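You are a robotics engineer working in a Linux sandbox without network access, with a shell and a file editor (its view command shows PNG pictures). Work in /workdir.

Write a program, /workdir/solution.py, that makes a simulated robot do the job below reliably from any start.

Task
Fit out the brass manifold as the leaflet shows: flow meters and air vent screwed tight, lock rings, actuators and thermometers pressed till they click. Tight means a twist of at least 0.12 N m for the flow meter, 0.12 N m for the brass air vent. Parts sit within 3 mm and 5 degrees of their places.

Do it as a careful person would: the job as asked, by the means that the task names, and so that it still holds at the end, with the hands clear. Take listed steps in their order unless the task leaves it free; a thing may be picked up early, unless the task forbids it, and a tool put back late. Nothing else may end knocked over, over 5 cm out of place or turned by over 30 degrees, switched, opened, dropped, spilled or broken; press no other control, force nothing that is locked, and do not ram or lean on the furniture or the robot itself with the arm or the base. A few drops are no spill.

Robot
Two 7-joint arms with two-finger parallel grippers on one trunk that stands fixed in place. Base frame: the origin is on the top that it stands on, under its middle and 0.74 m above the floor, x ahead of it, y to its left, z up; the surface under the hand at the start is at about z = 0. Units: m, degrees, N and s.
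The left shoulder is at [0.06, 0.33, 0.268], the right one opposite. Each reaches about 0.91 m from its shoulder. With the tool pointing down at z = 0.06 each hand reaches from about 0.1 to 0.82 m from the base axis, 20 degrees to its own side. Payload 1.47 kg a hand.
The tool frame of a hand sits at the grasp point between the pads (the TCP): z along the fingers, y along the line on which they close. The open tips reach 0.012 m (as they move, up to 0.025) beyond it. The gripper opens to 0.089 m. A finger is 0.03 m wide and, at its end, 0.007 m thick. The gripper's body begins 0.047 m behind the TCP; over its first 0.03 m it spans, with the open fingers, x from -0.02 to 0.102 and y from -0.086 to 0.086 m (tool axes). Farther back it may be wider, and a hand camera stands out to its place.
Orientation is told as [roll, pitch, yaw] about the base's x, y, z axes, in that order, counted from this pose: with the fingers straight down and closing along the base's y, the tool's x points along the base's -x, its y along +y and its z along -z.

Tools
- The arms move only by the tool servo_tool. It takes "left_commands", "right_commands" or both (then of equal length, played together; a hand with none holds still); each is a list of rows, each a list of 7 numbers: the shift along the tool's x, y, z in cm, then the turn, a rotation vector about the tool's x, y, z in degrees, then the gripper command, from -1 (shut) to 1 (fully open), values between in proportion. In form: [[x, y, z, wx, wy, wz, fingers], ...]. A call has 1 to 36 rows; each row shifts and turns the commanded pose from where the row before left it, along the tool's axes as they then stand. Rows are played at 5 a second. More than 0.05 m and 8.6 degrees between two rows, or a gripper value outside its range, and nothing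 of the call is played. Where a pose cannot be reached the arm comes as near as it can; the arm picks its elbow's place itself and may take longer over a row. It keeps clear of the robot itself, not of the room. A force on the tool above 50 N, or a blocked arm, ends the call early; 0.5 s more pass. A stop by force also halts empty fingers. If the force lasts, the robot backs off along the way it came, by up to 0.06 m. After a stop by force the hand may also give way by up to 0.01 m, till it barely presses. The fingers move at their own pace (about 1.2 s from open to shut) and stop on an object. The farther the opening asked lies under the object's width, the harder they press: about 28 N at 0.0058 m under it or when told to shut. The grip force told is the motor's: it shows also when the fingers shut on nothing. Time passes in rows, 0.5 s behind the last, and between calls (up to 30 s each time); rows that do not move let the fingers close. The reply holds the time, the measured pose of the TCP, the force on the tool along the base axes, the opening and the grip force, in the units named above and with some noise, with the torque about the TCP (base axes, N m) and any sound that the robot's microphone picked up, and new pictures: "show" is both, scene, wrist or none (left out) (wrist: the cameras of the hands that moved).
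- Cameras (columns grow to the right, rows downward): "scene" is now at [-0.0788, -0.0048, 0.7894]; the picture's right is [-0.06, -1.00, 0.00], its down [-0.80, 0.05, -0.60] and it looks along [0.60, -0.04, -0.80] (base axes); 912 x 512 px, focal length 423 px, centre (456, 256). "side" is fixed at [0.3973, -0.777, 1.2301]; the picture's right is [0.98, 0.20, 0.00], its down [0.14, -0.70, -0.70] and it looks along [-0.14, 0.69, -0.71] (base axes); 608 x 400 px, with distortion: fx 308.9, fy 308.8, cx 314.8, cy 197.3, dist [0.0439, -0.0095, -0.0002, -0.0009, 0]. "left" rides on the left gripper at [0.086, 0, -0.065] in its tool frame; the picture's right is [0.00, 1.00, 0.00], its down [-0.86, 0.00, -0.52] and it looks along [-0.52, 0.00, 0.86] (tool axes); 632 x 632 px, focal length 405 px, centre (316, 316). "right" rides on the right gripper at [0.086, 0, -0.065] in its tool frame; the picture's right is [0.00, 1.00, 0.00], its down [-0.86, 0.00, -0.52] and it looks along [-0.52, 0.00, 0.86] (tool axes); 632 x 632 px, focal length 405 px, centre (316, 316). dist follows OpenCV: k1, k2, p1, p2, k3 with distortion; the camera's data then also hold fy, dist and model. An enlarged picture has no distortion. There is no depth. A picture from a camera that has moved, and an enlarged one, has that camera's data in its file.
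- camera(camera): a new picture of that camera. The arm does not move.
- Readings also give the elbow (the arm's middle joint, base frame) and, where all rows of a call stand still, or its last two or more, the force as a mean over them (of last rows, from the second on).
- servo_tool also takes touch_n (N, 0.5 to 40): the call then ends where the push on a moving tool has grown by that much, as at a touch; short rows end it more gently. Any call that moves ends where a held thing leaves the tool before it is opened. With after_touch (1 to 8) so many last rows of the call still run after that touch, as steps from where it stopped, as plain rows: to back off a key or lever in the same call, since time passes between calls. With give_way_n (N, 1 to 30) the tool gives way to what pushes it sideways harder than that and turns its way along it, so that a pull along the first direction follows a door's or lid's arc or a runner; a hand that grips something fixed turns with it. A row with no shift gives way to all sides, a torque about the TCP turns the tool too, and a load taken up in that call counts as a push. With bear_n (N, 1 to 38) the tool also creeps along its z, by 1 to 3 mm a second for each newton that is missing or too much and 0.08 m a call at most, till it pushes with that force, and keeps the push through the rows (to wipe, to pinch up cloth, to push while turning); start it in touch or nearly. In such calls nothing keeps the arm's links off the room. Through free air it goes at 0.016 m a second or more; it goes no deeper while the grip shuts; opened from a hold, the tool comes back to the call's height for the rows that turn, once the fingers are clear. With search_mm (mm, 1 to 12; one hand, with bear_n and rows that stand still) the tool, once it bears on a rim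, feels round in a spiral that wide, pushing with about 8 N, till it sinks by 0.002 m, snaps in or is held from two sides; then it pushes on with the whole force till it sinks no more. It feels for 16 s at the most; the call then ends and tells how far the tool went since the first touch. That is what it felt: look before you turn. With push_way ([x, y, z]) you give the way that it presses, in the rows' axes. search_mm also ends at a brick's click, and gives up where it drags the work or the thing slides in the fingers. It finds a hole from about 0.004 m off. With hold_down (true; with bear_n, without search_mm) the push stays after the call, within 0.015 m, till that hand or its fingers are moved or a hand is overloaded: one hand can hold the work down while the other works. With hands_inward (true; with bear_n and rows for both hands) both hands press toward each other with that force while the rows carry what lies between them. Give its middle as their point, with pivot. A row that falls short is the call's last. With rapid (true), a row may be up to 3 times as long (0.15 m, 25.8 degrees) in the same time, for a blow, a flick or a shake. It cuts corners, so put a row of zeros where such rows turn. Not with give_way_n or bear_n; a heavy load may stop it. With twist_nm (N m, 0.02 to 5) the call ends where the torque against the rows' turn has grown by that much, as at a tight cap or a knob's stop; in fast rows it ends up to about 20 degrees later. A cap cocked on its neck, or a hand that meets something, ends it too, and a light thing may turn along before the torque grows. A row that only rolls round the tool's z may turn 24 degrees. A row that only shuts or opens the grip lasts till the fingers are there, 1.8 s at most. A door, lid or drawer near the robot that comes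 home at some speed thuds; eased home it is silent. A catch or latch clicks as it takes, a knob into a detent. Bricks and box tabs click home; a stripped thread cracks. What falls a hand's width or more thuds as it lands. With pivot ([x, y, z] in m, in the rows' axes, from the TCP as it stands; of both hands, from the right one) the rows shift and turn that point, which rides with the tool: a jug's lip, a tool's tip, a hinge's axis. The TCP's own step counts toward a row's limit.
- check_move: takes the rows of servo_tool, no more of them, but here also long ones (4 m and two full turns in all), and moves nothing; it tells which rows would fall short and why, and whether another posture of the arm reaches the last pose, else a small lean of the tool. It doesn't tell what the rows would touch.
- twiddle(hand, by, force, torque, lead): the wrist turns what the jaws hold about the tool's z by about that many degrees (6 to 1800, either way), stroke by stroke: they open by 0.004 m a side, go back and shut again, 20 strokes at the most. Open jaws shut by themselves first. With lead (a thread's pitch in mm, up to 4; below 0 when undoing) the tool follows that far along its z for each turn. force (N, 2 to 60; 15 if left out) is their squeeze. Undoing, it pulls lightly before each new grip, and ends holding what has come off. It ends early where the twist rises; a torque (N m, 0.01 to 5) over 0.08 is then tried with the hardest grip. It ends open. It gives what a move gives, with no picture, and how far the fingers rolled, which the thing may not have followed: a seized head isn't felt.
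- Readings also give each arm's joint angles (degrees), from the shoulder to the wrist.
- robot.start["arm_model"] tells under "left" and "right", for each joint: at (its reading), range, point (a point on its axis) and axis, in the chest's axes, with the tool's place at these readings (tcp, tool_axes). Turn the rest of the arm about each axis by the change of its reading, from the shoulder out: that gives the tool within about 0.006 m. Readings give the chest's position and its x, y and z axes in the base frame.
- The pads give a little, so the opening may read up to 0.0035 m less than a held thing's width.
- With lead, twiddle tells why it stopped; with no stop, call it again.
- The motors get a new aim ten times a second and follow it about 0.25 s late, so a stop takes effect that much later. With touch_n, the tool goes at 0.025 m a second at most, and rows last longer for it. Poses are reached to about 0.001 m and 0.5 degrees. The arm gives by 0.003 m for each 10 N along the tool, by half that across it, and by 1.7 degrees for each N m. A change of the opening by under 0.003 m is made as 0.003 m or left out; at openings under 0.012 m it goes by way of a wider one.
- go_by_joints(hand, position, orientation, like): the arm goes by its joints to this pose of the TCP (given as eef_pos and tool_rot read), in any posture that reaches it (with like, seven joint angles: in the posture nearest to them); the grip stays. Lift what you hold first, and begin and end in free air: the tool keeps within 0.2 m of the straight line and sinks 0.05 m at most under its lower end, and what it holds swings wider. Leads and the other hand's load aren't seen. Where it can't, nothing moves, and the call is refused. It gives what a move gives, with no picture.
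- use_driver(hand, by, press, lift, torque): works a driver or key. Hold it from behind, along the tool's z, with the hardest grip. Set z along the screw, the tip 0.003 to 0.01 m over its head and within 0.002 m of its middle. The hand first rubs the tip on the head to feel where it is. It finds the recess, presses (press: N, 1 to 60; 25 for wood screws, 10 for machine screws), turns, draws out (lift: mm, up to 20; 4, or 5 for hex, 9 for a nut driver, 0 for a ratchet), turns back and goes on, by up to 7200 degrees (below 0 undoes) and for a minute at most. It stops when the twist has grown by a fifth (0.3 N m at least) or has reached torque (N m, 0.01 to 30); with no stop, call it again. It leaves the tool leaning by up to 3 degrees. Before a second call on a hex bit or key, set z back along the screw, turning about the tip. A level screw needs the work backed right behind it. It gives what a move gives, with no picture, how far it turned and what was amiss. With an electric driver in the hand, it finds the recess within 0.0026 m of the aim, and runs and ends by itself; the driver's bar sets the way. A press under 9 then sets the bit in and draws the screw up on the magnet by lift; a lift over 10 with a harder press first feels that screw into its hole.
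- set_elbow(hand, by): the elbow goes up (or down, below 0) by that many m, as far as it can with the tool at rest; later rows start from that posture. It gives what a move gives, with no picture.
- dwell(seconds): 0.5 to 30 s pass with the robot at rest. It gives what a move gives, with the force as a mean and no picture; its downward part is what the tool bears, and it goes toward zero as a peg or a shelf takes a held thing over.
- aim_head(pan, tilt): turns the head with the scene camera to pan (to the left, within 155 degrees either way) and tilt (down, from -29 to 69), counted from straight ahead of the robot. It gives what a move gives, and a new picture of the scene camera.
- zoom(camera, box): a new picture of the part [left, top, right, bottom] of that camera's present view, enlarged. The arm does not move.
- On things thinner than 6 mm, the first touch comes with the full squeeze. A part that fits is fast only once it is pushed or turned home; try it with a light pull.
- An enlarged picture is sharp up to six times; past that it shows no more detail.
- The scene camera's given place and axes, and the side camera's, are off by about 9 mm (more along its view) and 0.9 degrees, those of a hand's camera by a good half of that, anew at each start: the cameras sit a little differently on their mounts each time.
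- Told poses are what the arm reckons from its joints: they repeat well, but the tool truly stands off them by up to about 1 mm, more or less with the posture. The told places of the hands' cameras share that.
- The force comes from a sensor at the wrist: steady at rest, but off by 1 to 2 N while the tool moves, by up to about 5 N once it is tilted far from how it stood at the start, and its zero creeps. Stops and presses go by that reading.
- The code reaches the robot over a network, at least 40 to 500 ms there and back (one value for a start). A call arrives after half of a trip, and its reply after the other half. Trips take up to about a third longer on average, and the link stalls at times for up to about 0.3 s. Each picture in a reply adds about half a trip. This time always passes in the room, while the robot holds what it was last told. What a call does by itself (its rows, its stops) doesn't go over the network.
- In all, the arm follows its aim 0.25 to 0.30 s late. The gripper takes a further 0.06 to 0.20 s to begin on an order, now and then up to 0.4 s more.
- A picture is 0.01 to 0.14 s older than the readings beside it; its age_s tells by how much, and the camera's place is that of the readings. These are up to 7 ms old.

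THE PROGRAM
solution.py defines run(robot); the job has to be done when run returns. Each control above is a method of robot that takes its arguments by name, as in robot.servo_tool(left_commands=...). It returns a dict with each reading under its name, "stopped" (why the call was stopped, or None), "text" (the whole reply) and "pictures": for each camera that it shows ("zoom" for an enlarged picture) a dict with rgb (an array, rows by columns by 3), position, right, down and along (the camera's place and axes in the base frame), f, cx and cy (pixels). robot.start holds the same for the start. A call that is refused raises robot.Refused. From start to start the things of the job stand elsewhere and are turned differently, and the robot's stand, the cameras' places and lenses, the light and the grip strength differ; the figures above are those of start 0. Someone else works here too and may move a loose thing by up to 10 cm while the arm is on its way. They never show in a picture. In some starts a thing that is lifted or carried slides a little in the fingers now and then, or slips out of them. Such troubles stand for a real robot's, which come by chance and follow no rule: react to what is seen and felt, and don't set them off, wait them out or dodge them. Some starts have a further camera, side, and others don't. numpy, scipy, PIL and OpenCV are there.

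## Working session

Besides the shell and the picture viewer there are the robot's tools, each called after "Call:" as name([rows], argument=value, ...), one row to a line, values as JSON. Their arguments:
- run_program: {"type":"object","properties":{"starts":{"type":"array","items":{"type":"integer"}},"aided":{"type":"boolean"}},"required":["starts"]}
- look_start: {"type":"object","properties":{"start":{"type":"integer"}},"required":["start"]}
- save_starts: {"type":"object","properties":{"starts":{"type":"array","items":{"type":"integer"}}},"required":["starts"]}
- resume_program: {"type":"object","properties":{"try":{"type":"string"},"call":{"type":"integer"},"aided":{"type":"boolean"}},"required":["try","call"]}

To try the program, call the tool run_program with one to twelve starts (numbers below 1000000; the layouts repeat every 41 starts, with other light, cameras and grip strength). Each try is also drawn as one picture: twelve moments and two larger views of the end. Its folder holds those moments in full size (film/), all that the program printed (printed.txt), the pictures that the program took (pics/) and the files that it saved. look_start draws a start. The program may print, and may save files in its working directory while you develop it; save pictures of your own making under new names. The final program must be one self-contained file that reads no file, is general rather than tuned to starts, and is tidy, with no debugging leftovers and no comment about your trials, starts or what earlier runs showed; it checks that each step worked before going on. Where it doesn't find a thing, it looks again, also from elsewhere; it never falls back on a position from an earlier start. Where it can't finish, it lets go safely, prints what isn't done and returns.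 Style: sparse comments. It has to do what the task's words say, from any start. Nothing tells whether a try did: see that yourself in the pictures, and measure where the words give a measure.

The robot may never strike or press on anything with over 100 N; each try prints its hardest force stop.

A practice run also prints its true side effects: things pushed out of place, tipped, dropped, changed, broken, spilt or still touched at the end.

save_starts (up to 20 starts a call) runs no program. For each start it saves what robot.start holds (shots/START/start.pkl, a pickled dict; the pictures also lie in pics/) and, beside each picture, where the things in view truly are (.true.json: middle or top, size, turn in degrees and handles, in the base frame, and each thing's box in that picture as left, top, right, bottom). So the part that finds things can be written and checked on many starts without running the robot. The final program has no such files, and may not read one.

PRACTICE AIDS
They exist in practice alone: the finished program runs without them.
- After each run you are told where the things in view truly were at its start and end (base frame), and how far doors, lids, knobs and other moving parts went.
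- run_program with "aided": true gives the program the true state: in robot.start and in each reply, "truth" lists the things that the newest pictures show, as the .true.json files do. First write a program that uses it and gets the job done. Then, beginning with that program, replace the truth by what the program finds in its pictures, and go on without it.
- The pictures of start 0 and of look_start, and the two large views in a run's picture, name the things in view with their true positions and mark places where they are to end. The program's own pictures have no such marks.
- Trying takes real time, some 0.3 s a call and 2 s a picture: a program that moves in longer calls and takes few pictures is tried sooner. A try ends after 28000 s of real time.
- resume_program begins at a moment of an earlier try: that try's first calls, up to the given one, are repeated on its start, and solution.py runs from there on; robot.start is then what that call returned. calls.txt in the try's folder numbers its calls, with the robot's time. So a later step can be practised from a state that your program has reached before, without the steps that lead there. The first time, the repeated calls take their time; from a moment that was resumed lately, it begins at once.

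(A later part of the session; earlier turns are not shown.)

Call:
run_program(starts=[0,22,32], aided=true)

```text
start 0: the program ran to its end; ended at 1248 s after 541 calls; force stops 0; side effects: none; picture: runs/010_start0/film.png
truly, at the start (base frame, m): red lock ring middle [0.55, -0.305, 0.019], turned 90.0 degrees; flow meter middle [0.56, -0.23, 0.05], turned 90.0 degrees; flow meter middle [0.5, -0.23, 0.05], turned 90.0 degrees; white actuator middle [0.395, 0.225, 0.039], turned 90.0 degrees; red lock ring middle [0.485, -0.305, 0.019], turned 90.0 degrees; red lock ring middle [0.42, -0.305, 0.019], turned 90.0 degrees; brass air vent middle [0.38, -0.23, 0.047], turned 90.0 degrees; flow meter middle [0.44, -0.23, 0.05], turned 90.0 degrees; white actuator middle [0.555, 0.225, 0.039], turned 90.0 degrees; red thermometer middle [0.54, 0.315, 0.036], turned 90.0 degrees; white actuator middle [0.475, 0.225, 0.039], turned 90.0 degrees; blue thermometer middle [0.46, 0.315, 0.036], turned 90.0 degrees; brass manifold middle [0.47, -0.004, 0.061], turned 90.0 degrees; manifold leaflet middle [0.177, 0.005, 0.133], turned 84.0 degrees; manifold kit board middle [0.47, 0.0, 0.019], turned 90.0 degrees
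truly, at the end (base frame, m): red lock ring middle [0.415, -0.05, 0.124], turned 112.0 degrees; flow meter middle [0.56, -0.23, 0.05], turned 90.0 degrees; flow meter middle [0.5, -0.23, 0.05], turned 90.0 degrees; white actuator middle [0.525, -0.05, 0.122], turned 70.0 degrees; red lock ring middle [0.416, 0.05, 0.126], turned 140.0 degrees; red lock ring middle [0.415, 0.0, 0.124], turned 155.0 degrees; brass air vent middle [0.415, 0.116, 0.122], turned 125.0 degrees; flow meter middle [0.415, 0.05, 0.125], turned 113.0 degrees; white actuator middle [0.555, 0.225, 0.039], turned 90.0 degrees; red thermometer middle [0.415, -0.116, 0.107], turned 44.0 degrees; white actuator middle [0.525, 0.0, 0.122], turned 29.0 degrees; blue thermometer middle [0.525, -0.116, 0.107], turned 50.0 degrees
the flow meter is no longer where it was; trying again
the flow meter is no longer where it was; trying again
the flow meter is no longer where it was; trying again
the flow meter is no longer where it was; trying again
the flow meter is no longer where it was; trying again
the flow meter is no longer where it was; trying again
the flow meter is no longer where it was; trying again
the flow meter is no longer where it was; trying again
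the flow meter is no longer where it was; trying again
the flow meter is no longer where it was; trying again
the flow meter is no longer where it was; trying again
the flow meter is no longer where it was; trying again
the lock ring did not click; trying again
the lock ring did not enter its seat; trying again
the lock ring did not enter its seat; trying again
the lock ring did not enter its seat; trying again
the lock ring did not enter its seat; trying again
the lock ring did not enter its seat; trying again
there is no actuator that a hand can take; trying again
there is no actuator that a hand can take; trying again
there is no actuator that a hand can take; trying again
there is no actuator that a hand can take; trying again
there is no actuator that a hand can take; trying again
there is no actuator that a hand can take; trying again
Not done: the flow meter on the FLOW bar, 0 mm from the middle loop.
Not done: the flow meter on the FLOW bar, -50 mm from the middle loop.
Not done: the lock ring on the FLOW bar, 50 mm from the middle loop.
Not done: the actuator on the RETURN bar, 50 mm from the middle loop.
t 1247.8 cpu 309.274203393

start 22: the program ran to its end; ended at 1657 s after 587 calls; force stops 0; side effects: none; picture: runs/010_start22/film.png
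truly, at the start (base frame, m): red lock ring middle [0.75, -0.305, 0.019], turned 90.0 degrees; flow meter middle [0.76, -0.23, 0.05], turned 90.0 degrees; flow meter middle [0.7, -0.23, 0.05], turned 90.0 degrees; white actuator middle [0.595, 0.225, 0.039], turned 90.0 degrees; red lock ring middle [0.685, -0.305, 0.019], turned 90.0 degrees; red lock ring middle [0.62, -0.305, 0.019], turned 90.0 degrees; brass air vent middle [0.58, -0.23, 0.047], turned 90.0 degrees; flow meter middle [0.64, -0.23, 0.05], turned 90.0 degrees; white actuator middle [0.755, 0.225, 0.039], turned 90.0 degrees; red thermometer middle [0.74, 0.315, 0.036], turned 90.0 degrees; white actuator middle [0.675, 0.225, 0.039], turned 90.0 degrees; blue thermometer middle [0.66, 0.315, 0.036], turned 90.0 degrees; manifold leaflet middle [0.389, 0.073, 0.133], turned 83.0 degrees
truly, at the end (base frame, m): red lock ring middle [0.615, 0.05, 0.124], turned 140.0 degrees; flow meter middle [0.615, -0.05, 0.125], turned 113.0 degrees; flow meter middle [0.615, 0.0, 0.125], turned 112.0 degrees; white actuator middle [0.725, -0.05, 0.122], turned 90.0 degrees; red lock ring middle [0.615, -0.05, 0.126], turned 130.0 degrees; red lock ring middle [0.615, 0.0, 0.124], turned 84.0 degrees; brass air vent middle [0.615, 0.116, 0.122], turned 122.0 degrees; flow meter middle [0.615, 0.05, 0.125], turned 124.0 degrees; white actuator middle [0.725, 0.05, 0.122], turned 30.0 degrees; red thermometer middle [0.616, -0.116, 0.107], turned 50.0 degrees; white actuator middle [0.725, 0.0, 0.122], turned 10.0 degrees; blue thermometer middle [0.726, -0.116, 0.107], turned 101.0 degrees; manifold leaflet middle [0.389, 0.073, 0.133], turned 83.0 degrees
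the flow meter is no longer where it was; trying again
the lock ring is no longer where it was; trying again
the lock ring did not click; trying again
there is no lock ring that a hand can take; trying again
there is no lock ring that a hand can take; trying again
there is no lock ring that a hand can take; trying again
there is no lock ring that a hand can take; trying again
there is no lock ring that a hand can take; trying again
Not done: the lock ring on the FLOW bar, -50 mm from the middle loop.
t 1656.8 cpu 86.158387984

start 32: the program ran to its end; ended at 1111 s after 411 calls; force stops 0; side effects: none; picture: runs/010_start32/film.png
truly, at the start (base frame, m): red lock ring middle [0.746, 0.103, 0.019], turned 135.0 degrees; flow meter middle [0.7, 0.163, 0.05], turned 135.0 degrees; flow meter middle [0.658, 0.12, 0.05], turned 135.0 degrees; white actuator middle [0.262, 0.368, 0.039], turned 135.0 degrees; red lock ring middle [0.7, 0.057, 0.019], turned 135.0 degrees; red lock ring middle [0.654, 0.011, 0.019], turned 135.0 degrees; brass air vent middle [0.573, 0.035, 0.047], turned 135.0 degrees; flow meter middle [0.615, 0.078, 0.05], turned 135.0 degrees; white actuator middle [0.375, 0.481, 0.039], turned 135.0 degrees; red thermometer middle [0.301, 0.534, 0.036], turned 135.0 degrees; white actuator middle [0.318, 0.424, 0.039], turned 135.0 degrees; blue thermometer middle [0.244, 0.477, 0.036], turned 135.0 degrees; manifold leaflet middle [0.307, -0.019, 0.133], turned 121.0 degrees; brass manifold middle [0.476, 0.259, 0.061], turned 135.0 degrees; manifold kit board middle [0.474, 0.262, 0.019], turned 135.0 degrees
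truly, at the end (base frame, m): red lock ring middle [0.47, 0.187, 0.124], turned 149.0 degrees; flow meter middle [0.7, 0.163, 0.05], turned 135.0 degrees; flow meter middle [0.658, 0.12, 0.05], turned 135.0 degrees; white actuator middle [0.512, 0.3, 0.122], turned -16.0 degrees; red lock ring middle [0.435, 0.223, 0.124], turned 149.0 degrees; red lock ring middle [0.399, 0.258, 0.124], turned 149.0 degrees; brass air vent middle [0.353, 0.304, 0.122], turned 159.0 degrees; flow meter middle [0.399, 0.258, 0.125], turned 137.0 degrees; white actuator middle [0.477, 0.336, 0.122], turned 85.0 degrees; red thermometer middle [0.517, 0.141, 0.107], turned 65.0 degrees; white actuator middle [0.548, 0.265, 0.122], turned 105.0 degrees; blue thermometer middle [0.595, 0.219, 0.107], turned 75.0 degrees; brass manifold middle [0.476, 0.259, 0.061], turned 135.0 degrees; manifold kit board middle [0.474, 0.262, 0.019], turned 135.0 degrees
the flow meter is no longer where it was; trying again
the flow meter is no longer where it was; trying again
the flow meter is no longer where it was; trying again
the flow meter is no longer where it was; trying again
the flow meter is no longer where it was; trying again
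the flow meter is no longer where it was; trying again
there is no flow meter that a hand can take; trying again
there is no flow meter that a hand can take; trying again
there is no flow meter that a hand can take; trying again
there is no flow meter that a hand can take; trying again
there is no flow meter that a hand can take; trying again
there is no flow meter that a hand can take; trying again
Not done: the flow meter on the FLOW bar, 0 mm from the middle loop.
Not done: the flow meter on the FLOW bar, -50 mm from the middle loop.
t 1110.9 cpu 307.410375665
```

```bash
cd /workdir; wc -l src/*; L=runs/010_start22/log.txt; grep -n "== \(calib\|fit\|plan\)\|SETBACK\|repose" $L | cut -c1-190 | head -60
```

```text
  213 src/a_geom.py
   77 src/b_kit.py
  177 src/c_view.py
  162 src/d_world.py
  292 src/e_arm.py
  326 src/f_job.py
 1247 total
27:  46.5 == calibrate 1.8s ('left', array([670.3,   0.4,   0.7]), [-0.02, -0.05, -0.11], array([-2.2,  2.9, 10. ]), array([ 0.4, -0.5,  0.2]))
57:  91.1 == calibrate 1.9s ('right', array([670.8,   0.6,   0.2]), [-0.17, -0.17, 0.47], array([-1.6,  1.2,  3.4]), array([ 0.3, -0.1, -0. ]))
68:  96.6 == fit ['flow meter', array([-55. ,  50. ,  97.5])]
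69:  96.6 == plan 0.0s ('right', 'lean 0', array([ 0. ,  0. , 43.9]), np.float64(0.0396), 'yaw -0')
107: 225.3 == fit ['flow meter', array([-55. ,   0. ,  97.5])]
108: 225.3 == plan 0.3s ('left', 'lean 0', array([ 0. ,  0. , 49.9]), np.float64(0.0396), 'yaw -0')
116: 237.3 SETBACK the flow meter is no longer where it was
117: 237.3 == fit ['flow meter', array([-55. ,   0. ,  97.5])]
118: 237.3 == plan 0.1s ('right', 'lean 0', array([ 0. ,  0. , 43.9]), np.float64(0.0396), 'yaw 20')
165: 364.8 == fit ['flow meter', array([-55. , -50. ,  97.5])]
166: 364.8 == plan 0.1s ('right', 'lean 12', array([ 3.9,  0. , 43.5]), np.float64(0.0396), 'yaw 10')
227: 506.7 == fit ['lock ring', array([-55.,  50., 119.])]
228: 506.7 == plan 2.9s ('right', 'lean 12', array([ 4.5,  0. , 29.8]), np.float64(0.0408), 'yaw 0')
296: 592.3 == fit ['lock ring', array([-55.,   0., 119.])]
297: 592.3 == plan 0.1s ('right', 'lean 0', array([ 0. ,  0. , 27.3]), np.float64(0.0408), 'yaw 0')
310: 609.8 SETBACK the lock ring is no longer where it was
313: 614.0 == fit ['lock ring', array([-55.,   0., 119.])]
314: 614.0 == plan 0.2s ('right', 'lean 0', array([ 0. ,  0. , 27.3]), np.float64(0.0408), 'yaw 50')
366: 681.6 == fit ['lock ring', array([-55., -50., 119.])]
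367: 681.6 == plan 0.1s ('right', 'lean 0', array([ 0. ,  0. , 27.3]), np.float64(0.0408), 'yaw 0')
417: 750.2 SETBACK the lock ring did not click
420: 753.3 == fit ['lock ring', array([-55., -50., 119.])]
461: 826.9 SETBACK there is no lock ring that a hand can take
462: 826.9 == fit ['lock ring', array([-55., -50., 119.])]
498: 900.8 SETBACK there is no lock ring that a hand can take
499: 900.8 == fit ['lock ring', array([-55., -50., 119.])]
535: 971.7 SETBACK there is no lock ring that a hand can take
536: 971.7 == fit ['lock ring', array([-55., -50., 119.])]
572:1043.5 SETBACK there is no lock ring that a hand can take
573:1043.5 == fit ['lock ring', array([-55., -50., 119.])]
609:1113.7 SETBACK there is no lock ring that a hand can take
610:1113.7 == fit ['air vent', array([-55. , 116. ,  95.5])]
611:1113.7 == plan 0.1s ('right', 'lean 12', array([ 3.8,  0. , 50.7]), np.float64(0.0516), 'yaw 10')
662:1267.0 == fit ['actuator', array([ 55., -50.,  96.])]
663:1267.0 == plan 0.3s ('left', 'lean 24', array([ 7.2,  0. , 44.1]), np.float64(0.056799999999999996), 'yaw -40')
716:1344.7 == fit ['actuator', array([55.,  0., 96.])]
717:1344.7 == plan 0.3s ('left', 'lean 24', array([ 7.2,  0. , 44.1]), np.float64(0.056799999999999996), 'yaw 10')
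770:1420.8 == fit ['actuator', array([55., 50., 96.])]
771:1420.8 == plan 0.1s ('left', 'lean 12', array([ 3.7,  0. , 45.2]), np.float64(0.056799999999999996), 'yaw -10')
821:1488.8 == fit ['red thermometer', array([ -55., -116.,  104.])]
827:1496.7 == plan 0.2s ('left', 'lean 12', array([ 3.7,  0. , 43.4]), np.float64(0.054799999999999995), 'yaw 0')
873:1560.9 == fit ['blue thermometer', array([  55., -116.,  104.])]
887:1581.0 == plan 0.7s ('left', 'lean 24', array([ 8.5,  0. , 45. ]), np.float64(0.054799999999999995), 'yaw -40')
```

```bash
cd /workdir; L=runs/010_start22/log.txt; n=$(grep -n "did not click" $L | head -1 | cut -d: -f1); sed -n "$((n-48)),$((n))p" $L | sed 's/ q \[[^]]*\]//; s/  */ /g' | cut -c1-170
```

```text
 683.6 r servo 1 p [-55.2 -0.2 198.7] F [ 0.1 0.6 -0.5] M0.00 w40.3 
 686.6 r servo 10 p [ 13.6 -305. 199. ] F [-0.3 0.4 -0.3] M0.01 w40.3 
 687.9 r servo 1 p [ 13.7 -305.4 199. ] F [-0.1 0.3 -0.4] M-0.01 w40.3 
 687.9 VIEW 40 ['g', 'pick', 'aim_at']
 687.9 == search 0.0s ('red thermometer', False, None)
 694.9 r servo 28 {'touch_n': 6} p [ 14.2 -305.7 58.9] F [ 0. 0.2 -0.5] M0.00 w40.3 
 696.1 r servo 1 p [ 14.2 -305.7 59.3] F [ 0.1 0.4 -0.5] M0.00 w40.3 
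 696.1 VIEW 41 ['g', 'pick', 'aim_at']
 696.1 == search 0.0s ('red thermometer', False, None)
 698.5 r servo 5 {'touch_n': 6} p [ 11.9 -305.7 38.6] F [ 0. 0.5 -0.4] M0.00 w40.3 
 699.7 r servo 1 p [ 12.2 -305.7 39. ] F [ 0. 0.3 -0.3] M0.00 w40.3 
 699.7 VIEW 42 ['g', 'pick', 'aim_at']
 699.7 == search 0.0s ('red thermometer', False, None)
 701.3 r servo 1 {'touch_n': 10} p [ 12.1 -306. 37.9] F [0. 0.3 0. ] M-0.01 w40.3 
 702.5 r servo 1 {'touch_n': 10} p [ 12.3 -305.7 39.4] F [0.2 0.3 0.3] M0.00 w40.3 
 703.8 r servo 1 {'touch_n': 10} p [ 13.2 -305. 37.8] F [ 0.2 0.2 -0.3] M0.00 w40.3 
 705.6 r servo 1 p [ 13.2 -304.9 38.1] F [ 0.3 0.2 -0.2] M0.00 w26.9 
 707.1 r servo 2 p [ 12.3 -305. 53. ] F [ 0.4 0.3 -0.4] M0.00 w26.9 true-believed [-1. 0.1 -0.4] tilt 0
 709.4 r servo 6 p [ 13.2 -304.1 201.5] F [ 0.2 0.4 -0.1] M0.00 w26.9 true-believed [-0.4 -0.2 0.1] tilt 0
 709.4 == insert ['right', array([-55., -50., 119.])]
 712.1 r servo 8 p [-54.1 -51.1 200.5] F [ 0.2 0.4 -0.3] M0.00 w26.9 true-believed [-0.2 -0.1 -0. ] tilt 1
 713.4 r servo 1 p [-54.4 -50. 200.7] F [ 0.2 0.2 -0.4] M0.00 w26.9 true-believed [-0.9 -1.3 -0.2] tilt 1
 713.4 VIEW 43 ['g', 'insert', 'bring']
 713.4 == hold foot [-0.3 0.3 0.1] turn [-0. -0.4 -0. ]
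 713.4 == align 0.2s (array([ 0.2, -0.3, 0.1]), array([-0., 0., -0.]))
 715.4 r servo 2 {'touch_n': 6} p [-54.8 -49.8 190.7] F [ 0. 0.6 -0.3] M-0.01 w26.9 true-believed [-0.5 -0.4 0. ] tilt 0
 716.6 r servo 1 {'touch_n': 10} p [-54.6 -48.7 191.1] F [ 0.2 0.4 -0.2] M-0.01 w26.9 true-believed [-0.9 -0.5 -0.4] tilt 1
 717.8 r servo 1 {'touch_n': 10} p [-54.5 -48.6 190.9] F [ 0.1 0.3 -0.3] M-0.01 w26.9 true-believed [-0.8 -0.6 -0.2] tilt 0
 719.0 r servo 1 {'touch_n': 10} p [-54.7 -49.7 190.7] F [ 0.1 0.3 -0.5] M0.00 w26.9 true-believed [-0.6 -0.5 0. ] tilt 0
 725.0 r servo 24 {'touch_n': 4} p [-54.6 -49.5 145.4] F [-0.1 0.4 0.1] M0.00 w26.9 true-believed [-0.9 -0.6 0.3] tilt 0
 725.0 >> stopped in row 24 (right hand): the force on the tool changed by as much as was asked; the commanded pose now 
 725.0 == press ['right', '']
 726.6 r servo 3 {'touch_n': 12} p [-54.5 -49.4 145.4] F [-2.3 -1.2 4.3] M-0.01 w26.9 true-believed [-0. 0.3 0.3] tilt 0
 728.2 r servo 3 {'touch_n': 12} p [-54.4 -49.3 145.3] F [-4.4 -2.2 8.6] M0.00 w26.9 true-believed [-0.1 0.2 -0.6] tilt 0
 729.9 r servo 3 {'touch_n': 12} p [-54.4 -49.4 145.3] F [-4.3 -1.4 11.7] M-0.01 w26.9 true-believed [-0.2 0.2 -0.6] tilt 0
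 731.5 r servo 3 {'touch_n': 12} p [-54.5 -49.4 145.2] F [-4.7 -2.2 15.1] M0.00 w26.9 true-believed [-0.2 0.2 -0.5] tilt 1
 733.1 r servo 3 {'touch_n': 12} p [-54.6 -49.5 145.2] F [-3.6 -1.3 18.3] M0.00 w26.9 true-believed [-0.1 0.2 -0.5] tilt 1
 734.8 r servo 3 {'touch_n': 12} p [-54.6 -49.5 144.9] F [-3.4 -1.6 21.4] M-0.01 w26.9 true-believed [-0.2 0.1 -0.2] tilt 1
 736.4 r servo 3 {'touch_n': 12} p [-54.7 -49.5 144.1] F [-2.5 -0.9 21.9] M0.00 w26.9 true-believed [-0.2 0.1 0.6] tilt 0
 738.0 r servo 3 {'touch_n': 12} p [-54.8 -49.3 141.8] F [-0.8 -0.2 22.4] M0.00 w26.9 true-believed [-0.2 -0.1 2.9] tilt 0
 739.6 r servo 3 {'touch_n': 12} p [-54.9 -49.3 138.7] F [ 1.2 0.5 22. ] M0.00 w26.9 true-believed [-1.1 -0. 6. ] tilt 0
 741.3 r servo 3 {'touch_n': 12} p [-54.7 -48.9 135.4] F [-0.4 -0.1 22.4] M0.00 w26.9 true-believed [-1.3 -0.4 9.3] tilt 0
 742.7 r servo 2 p [-55.2 -49.4 135.5] F [ 5.3 2.5 10.3] M0.01 w26.9 true-believed [-0.7 -0.9 9.2] tilt 0
 744.1 r servo 2 p [-55.2 -49.6 135.5] F [4.4 2.5 5.5] M0.00 w26.9 true-believed [-0.6 -0.7 10.2] tilt 1
 745.5 r servo 2 p [-55.2 -49.7 135.5] F [3.8 2.7 3.5] M0.00 w26.9 true-believed [-0.5 -0.5 10.2] tilt 1
 747.0 r servo 2 p [-55.1 -49.6 135.6] F [2.2 1.1 3.3] M0.00 w26.9 true-believed [-0.6 -0.6 10.1] tilt 1
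 748.4 r servo 2 p [-55.1 -49.6 135.6] F [3.1 1.5 2.1] M0.00 w26.9 true-believed [-0.5 -0.6 10.1] tilt 1
 750.2 r servo 1 p [-55.1 -49.6 135.5] F [ 0.1 -0.1 -0.3] M0.00 w34.3 
 750.2 SETBACK the lock ring did not click
```

```bash
cd /workdir && ls && ls dev src runs && wc -l src/* && cat src/a_geom.py src/b_kit.py
```

```text
__pycache__
dev
pics
runs
shots
solution.py
src
start0
v
dev:
ba1.py
base.py
build.sh
e1.py
e2.py
e3.py
e4.py
fit.py
geo1.py
geo2.py
geo3.py
kin.py
lib.py
overlay.py
p1.py
sheet.py
t2.py
t3.py
t4.py
tri.py
v1.py
z_dev.py

runs:
004_start32
005_start2
006_start0
007_start0
008_start3
009_start0
009_start13
009_start5
009_start6
009_start7
009_start8
010_start0
010_start22
010_start32

src:
a_geom.py
b_kit.py
c_view.py
d_world.py
e_arm.py
f_job.py
  213 src/a_geom.py
   77 src/b_kit.py
  177 src/c_view.py
  162 src/d_world.py
  292 src/e_arm.py
  326 src/f_job.py
 1247 total
"""Fits out the brass manifold: flow meters, lock rings, air vent, actuators and thermometers."""
import itertools

import cv2
import numpy as np
from scipy.spatial.transform import Rotation

HANDS = ('left', 'right')
UP = np.array([0.0, 0.0, 1.0])
DOWNWARD = np.diag([-1.0, 1.0, -1.0])
PAINTS = ('red', 'blue', 'white', 'black', 'brass')


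# ---------------------------------------------------------------- geometry

def unit(v):
    return v / np.maximum(np.linalg.norm(v, axis=-1, keepdims=True), 1e-9)


def turn(vector):
    return cv2.Rodrigues(np.array(vector, float))[0]


def turn_of(matrix):
    return Rotation.from_matrix(matrix).as_rotvec()


def wrap(angle):
    return (angle + np.pi) % (2 * np.pi) - np.pi


def bearing(v):
    return np.arctan2(v[1], v[0])


def angle_between(a, b):
    return np.degrees(np.arccos(np.clip(unit(a) @ unit(b), -1, 1)))


def grid(*spans):
    """All combinations of steps over the given (half width, step) spans."""
    ticks = [np.arange(-round(half / step), round(half / step) + 1) * step for half, step in spans]
    return np.stack(np.meshgrid(*ticks), -1).reshape(-1, len(spans))


class Frame:
    def __init__(self, p=(0, 0, 0), R=np.eye(3)):
        self.p, self.R = np.array(p, float), np.array(R, float)

    def __call__(self, points):
        return np.asarray(points) @ self.R.T + self.p

    def __mul__(self, other):
        return Frame(self(other.p), self.R @ other.R)

    def local(self, points):
        return (np.asarray(points) - self.p) @ self.R

    def inverse(self):
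        return Frame(-self.p @ self.R, self.R.T)

    def shifted(self, by):
        return Frame(self.p + by, self.R)

    def nudged(self, x, pivot=None):
        """Turned by x[3:6] about the pivot or its origin, then shifted by x[:3], all in the outer axes."""
        pivot, R = self.p if pivot is None else pivot, turn(x[3:6])
        return Frame(pivot + R @ (self.p - pivot) + x[:3], R @ self.R)

    @property
    def axis(self):
        return self.R[:, 2]


class Box:
    def __init__(self, xs, ys, zs):
        self.lo, self.hi = np.sort(np.array([xs, ys, zs], float)).T / 1000
        self.middle = (self.lo + self.hi) / 2
        self.size = np.linalg.norm(self.hi - self.middle)

    def distance(self, points):
        d = np.abs(points - self.middle) - (self.hi - self.middle)
        return np.linalg.norm(np.maximum(d, 0), axis=-1) + np.minimum(d.max(-1), 0)

    def shell(self, step):
        ticks = [np.linspace(a, b, int((b - a) / step) + 2) for a, b in zip(self.lo, self.hi)]
        points = np.stack(np.meshgrid(*ticks), -1).reshape(-1, 3)
        return points[self.distance(points) > -1e-6]


class Label:
    """A flat rectangle."""

    def __init__(self, length, width):
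        self.half = np.array([length, width, 0]) / 2000

    def outline(self, eye):
        points, tangents = [], []
        for along, side in itertools.product((0, 1), (-1, 1)):
            way, across = np.eye(3)[along], np.eye(3)[1 - along]
            steps = np.arange(0.002 - self.half[along], self.half[along] - 0.001, 0.0015)
            points.append(side * across * self.half + np.outer(steps, way))
            tangents.append(np.tile(way, (len(steps), 1)))
        return np.vstack(points), np.vstack(tangents)


class Group:
    """Several (shape, frame) members that are looked for as one."""

    def __init__(self, members):
        self.members = members

    def outline(self, eye):
        lines = [(frame, *shape.outline(frame.local(eye))) for shape, frame in self.members]
        return np.vstack([frame(p) for frame, p, _ in lines]), np.vstack([t @ frame.R.T for frame, _, t in lines])

    def patches(self, eye):
        return np.zeros((0, 3)), np.zeros(0, int)


class Lathe:
    """A round body. Rows are (z, radius, paint up to the next row) in mm, from the foot round to the top."""

    def __init__(self, *rows, soft=()):
        self.profile = np.array([row[:2] for row in rows], float) / 1000
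        self.paint = [PAINTS.index(row[2]) if row[2] else -1 for row in rows[:-1]]
        self.soft = soft
        self.height, self.radius = self.profile.max(0)
        self.middle = UP * (self.height + self.profile[:, 0].min()) / 2
        self.size = np.hypot(self.height - self.middle[2], self.radius)
        self.surface = self.skin(0.003)
        self.hull = np.vstack([self.surface[0]] + [r * spokes(24) + z * UP for z, r in self.profile])

    def distance(self, points):
        z, r = points[..., 2], np.hypot(points[..., 0], points[..., 1])
        nearest, inside = np.inf, False
        for (z0, r0), (z1, r1) in zip(self.profile, self.profile[1:]):
            t = np.clip(((z - z0) * (z1 - z0) + (r - r0) * (r1 - r0)) / ((z1 - z0) ** 2 + (r1 - r0) ** 2), 0, 1)
            nearest = np.minimum(nearest, np.hypot(z - z0 - t * (z1 - z0), r - r0 - t * (r1 - r0)))
            if z0 != z1:
                inside = inside ^ (((z > z0) != (z > z1)) & (r < r0 + t * (r1 - r0)))
        return np.where(inside, -nearest, nearest)

    def skin(self, step):
        """Points on the surface, their normals and their paints."""
        points, normals, paints = [], [], []
        for a, b, paint in zip(self.profile, self.profile[1:], self.paint):
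            n = max(1, round(np.linalg.norm(b - a) / step))
            dz, dr = unit(b - a)
            for z, r in a + np.outer((np.arange(n) + 0.5) / n, b - a):
                out = spokes(max(6, round(2 * np.pi * r / step)))
                points.append(r * out + z * UP)
                normals.append(dz * out - dr * UP)
                paints += [paint] * len(out)
        return np.vstack(points), np.vstack(normals), np.array(paints)

    def patches(self, eye):
        """Painted points that face the eye, and their paints."""
        points, normals, paints = self.surface
        keep = (np.sum(normals * unit(eye - points), 1) > 0.3) & (paints >= 0)
        keep[keep] = self.shows(points[keep], eye)
        return points[keep], paints[keep]

    def shows(self, points, eye):
        steps = np.r_[0.0015, 0.003:2 * self.size:0.003]
        rays = points[:, None] + steps[:, None] * unit(eye - points)[:, None]
        return self.distance(rays).min(1) > -0.0003

    def outline(self, eye, step=0.002):
        """Points and tangents of the rims and silhouette lines that show from the eye."""
        points, tangents = [], []
        slopes = np.diff(self.profile, axis=0)
        for i, (z, r) in enumerate(self.profile[:-1]):
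            out = spokes(max(16, round(2 * np.pi * r / step)))
            if i in self.soft or r == 0:
                facing = [dz * (out @ eye - r) - dr * (eye[2] - z) > 0 for dz, dr in slopes[[max(i - 1, 0), i]]]
                out = out[facing[0] != facing[1]]
            points.append(r * out + z * UP)
            tangents.append(out[:, [1, 0, 2]] * [-1, 1, 0])
        away = max(np.hypot(*eye[:2]), 1e-6)
        for (z0, r0), (z1, r1) in zip(self.profile, self.profile[1:]):
            if z1 - z0 < 0.0015:
                continue
            cosine = (r0 + (r1 - r0) / (z1 - z0) * (eye[2] - z0)) / away
            n = max(1, round((z1 - z0) / step))
            for side in (-1, 1) if abs(cosine) < 0.9 else ():
                a = bearing(eye) + side * np.arccos(cosine)
                out = np.array([np.cos(a), np.sin(a), 0])
                line = (r1 - r0) * out + (z1 - z0) * UP
                points.append(r0 * out + z0 * UP + np.outer((np.arange(n) + 0.5) / n, line))
                tangents.append(np.tile(unit(line), (n, 1)))
        points, tangents = np.vstack(points), np.vstack(tangents)
        keep = self.shows(points, eye)
        return points[keep], tangents[keep]


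def spokes(n):
    a = (np.arange(n) + 0.5) * 2 * np.pi / n
    return np.stack([np.cos(a), np.sin(a), 0 * a], 1)


def gap(points, solids, limit=0.03):
    """Distance from each point to the nearest of the (shape, frame) solids, up to the limit."""
    flat = points.reshape(-1, 3)
    best = np.full(len(flat), limit)
    for shape, frame in solids:
        d = flat - frame(shape.middle)
        near = np.flatnonzero(np.einsum('ij,ij->i', d, d) < (shape.size + limit) ** 2)
        if len(near):
            best[near] = np.minimum(best[near], shape.distance(frame.local(flat[near])))
    return best.reshape(points.shape[:-1])


# ---------------------------------------------------------------- the kit, in mm and in the axes of its board

def at(x, y, z):
    return Frame(np.array([x, y, z]) / 1000)


class Kind:
    """A sort of part. Its foot meets the seat at `entry`, rests at `rest` and is fast at `home`."""

    def __init__(self, name, shape, paint, width, pinch, entry, rest, home, screwed=False, racked=None, lies=(0,)):
        self.name, self.shape, self.paint, self.screwed, self.lies = name, shape, PAINTS.index(paint), screwed, lies
        self.width, self.pinch, self.entry, self.rest, self.home = np.array([width, pinch, entry, rest, home]) / 1000
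        self.racked = racked and racked / 1000


def thermometer(paint):
    shape = Lathe((0, 0, ''), (0, 3.8, ''), (18, 3.8, paint), (18, 18.6, paint), (20, 20.3, paint), (31.4, 20.4, paint),
                  (32.3, 18.8, paint), (32.5, 17.1, 'white'), (32.5, 0, ''), soft=(2, 3, 4, 5, 6))
    return Kind(paint + ' thermometer', shape, paint, 40.8, 26, 109, 104, 91, racked=20, lies=(47, 0, -90))


METER = Kind('flow meter',
             Lathe((0, 0, 'brass'), (0, 7.5, 'brass'), (11.5, 7.5, 'black'), (11.5, 12.6, 'black'), (27.2, 12.6, 'black'),
                   (27.5, 8.2, 'white'), (60.9, 8.2, 'red'), (63.4, 8.1, 'white'), (65.7, 8, 'white'), (69.3, 5, 'white'),
                   (69.3, 0, ''), soft=(8,)),
             'white', 25.6, 25, 101.5, 97.5, 90.3, screwed=True, racked=15, lies=(-3,))
RING = Kind('lock ring',
            Lathe((0, 9.3, 'red'), (0, 13.4, 'red'), (13.2, 13.4, 'red'), (14, 12.6, 'red'), (14, 8.6, 'red'), (0, 9.3, ''),
                  soft=(2, 3)),
            'red', 26.8, 8.5, 160, 119, 117.3)
VENT = Kind('air vent',
            Lathe((0, 0, 'brass'), (0, 7.5, 'brass'), (11.5, 7.5, 'brass'), (11.5, 11, 'brass'), (17.8, 11, 'brass'),
                  (17.8, 17.4, 'brass'), (44, 17.4, 'brass'), (46, 18.8, 'brass'), (51, 18.6, 'brass'), (53, 17.3, 'brass'),
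                  (53.2, 4.7, 'black'), (62.8, 4.7, 'black'), (62.8, 0, ''), soft=(2, 3, 4, 6, 7, 8, 9)),
            'brass', 37.6, 33, 101.5, 95.5, 90.3, screwed=True, racked=15, lies=(2,))
ACTUATOR = Kind('actuator',
                Lathe((0, 0, ''), (0, 20.7, ''), (14.2, 21.5, 'white'), (44.6, 21.4, 'white'), (48.3, 19, 'white'),
                      (50.8, 10, 'blue'), (53.9, 10, 'blue'), (53.9, 0, ''), soft=(3, 4)),
                'white', 42.8, 28, 107.5, 96, 94, lies=(0, -90))
RED_THERMOMETER, BLUE_THERMOMETER = thermometer('red'), thermometer('blue')

FLOW, RETURN, LOOPS, VENT_PORT, WELLS = -55, 55, (-50, 0, 50), 116, -116
LEAFLET = ([(METER, FLOW, y) for y in LOOPS[::-1]] + [(RING, FLOW, y) for y in LOOPS[::-1]] + [(VENT, FLOW, VENT_PORT)]
           + [(ACTUATOR, RETURN, y) for y in LOOPS] + [(RED_THERMOMETER, FLOW, WELLS), (BLUE_THERMOMETER, RETURN, WELLS)])

PORT = Lathe((-12, 15, ''), (0, 15, ''), (0, 8.3, ''), (-12, 8.3, ''), soft=(0,))
VALVE = Lathe((-18, 14, ''), (-3.3, 14, ''), (0, 11.5, ''), (0, 0, ''), soft=(0,))
WELL = Lathe((-20, 11, ''), (0, 11, ''), (0, 4.5, ''), (-20, 4.5, ''), soft=(0,))
SEATS = ([(PORT, at(FLOW, y, 101.4)) for y in LOOPS + (VENT_PORT,)] + [(VALVE, at(RETURN, y, 107.5)) for y in LOOPS]
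         + [(WELL, at(x, WELLS, 109.1)) for x in (FLOW, RETURN)])
LABELS = [(Label(26, 16), at(x, -90, 89.5)) for x in (FLOW, RETURN)]

TABLE = Box((-600, 300), (-600, 600), (-40, 0))
BOARD = Box((-140, 140), (-380, 380), (0, 12))
PLATE = Box((-95, 95), (-155, 155), (0, 16))
RACKS = [Box((-110, 110), (-250, -210), (0, 26)), Box((-30, 90), (295, 335), (0, 38))]
BARS = [Box((x - 17, x + 17), (-135, 145), (55, 89)) for x in (FLOW, RETURN)]
FITTINGS = ([Box((x - 20, x + 20), (-162, -135), (52, 92)) for x in (FLOW, RETURN)]
            + [Box((x - 12, x + 12), (-62, 62), (16, 55)) for x in (FLOW, RETURN)]
            + [Box((-90, 90), (y - 11, y + 11), (16, 55)) for y in (-85, 85)])
FIXTURES = [(box, Frame()) for box in [TABLE, BOARD, PLATE] + RACKS + BARS + FITTINGS] + SEATS


class LeafletZone:
    """The room on the robot's side of the board that the leaning leaflet may take up."""
    middle, size = np.array([-0.3, 0, 0.13]), 0.42

    @staticmethod
    def distance(points):
        x, y, z = np.moveaxis(points, -1, 0)
        return np.max([(x + 0.15 + 0.6 * z) / 1.17, z - 0.27, np.abs(y) - 0.35, -0.47 - x], axis=0)


def floor_under(point):
    return max(box.hi[2] for box in (TABLE, BOARD, PLATE) if box is TABLE or box.distance(point * [1, 1, 0] + 0.001 * UP) < 0)
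```

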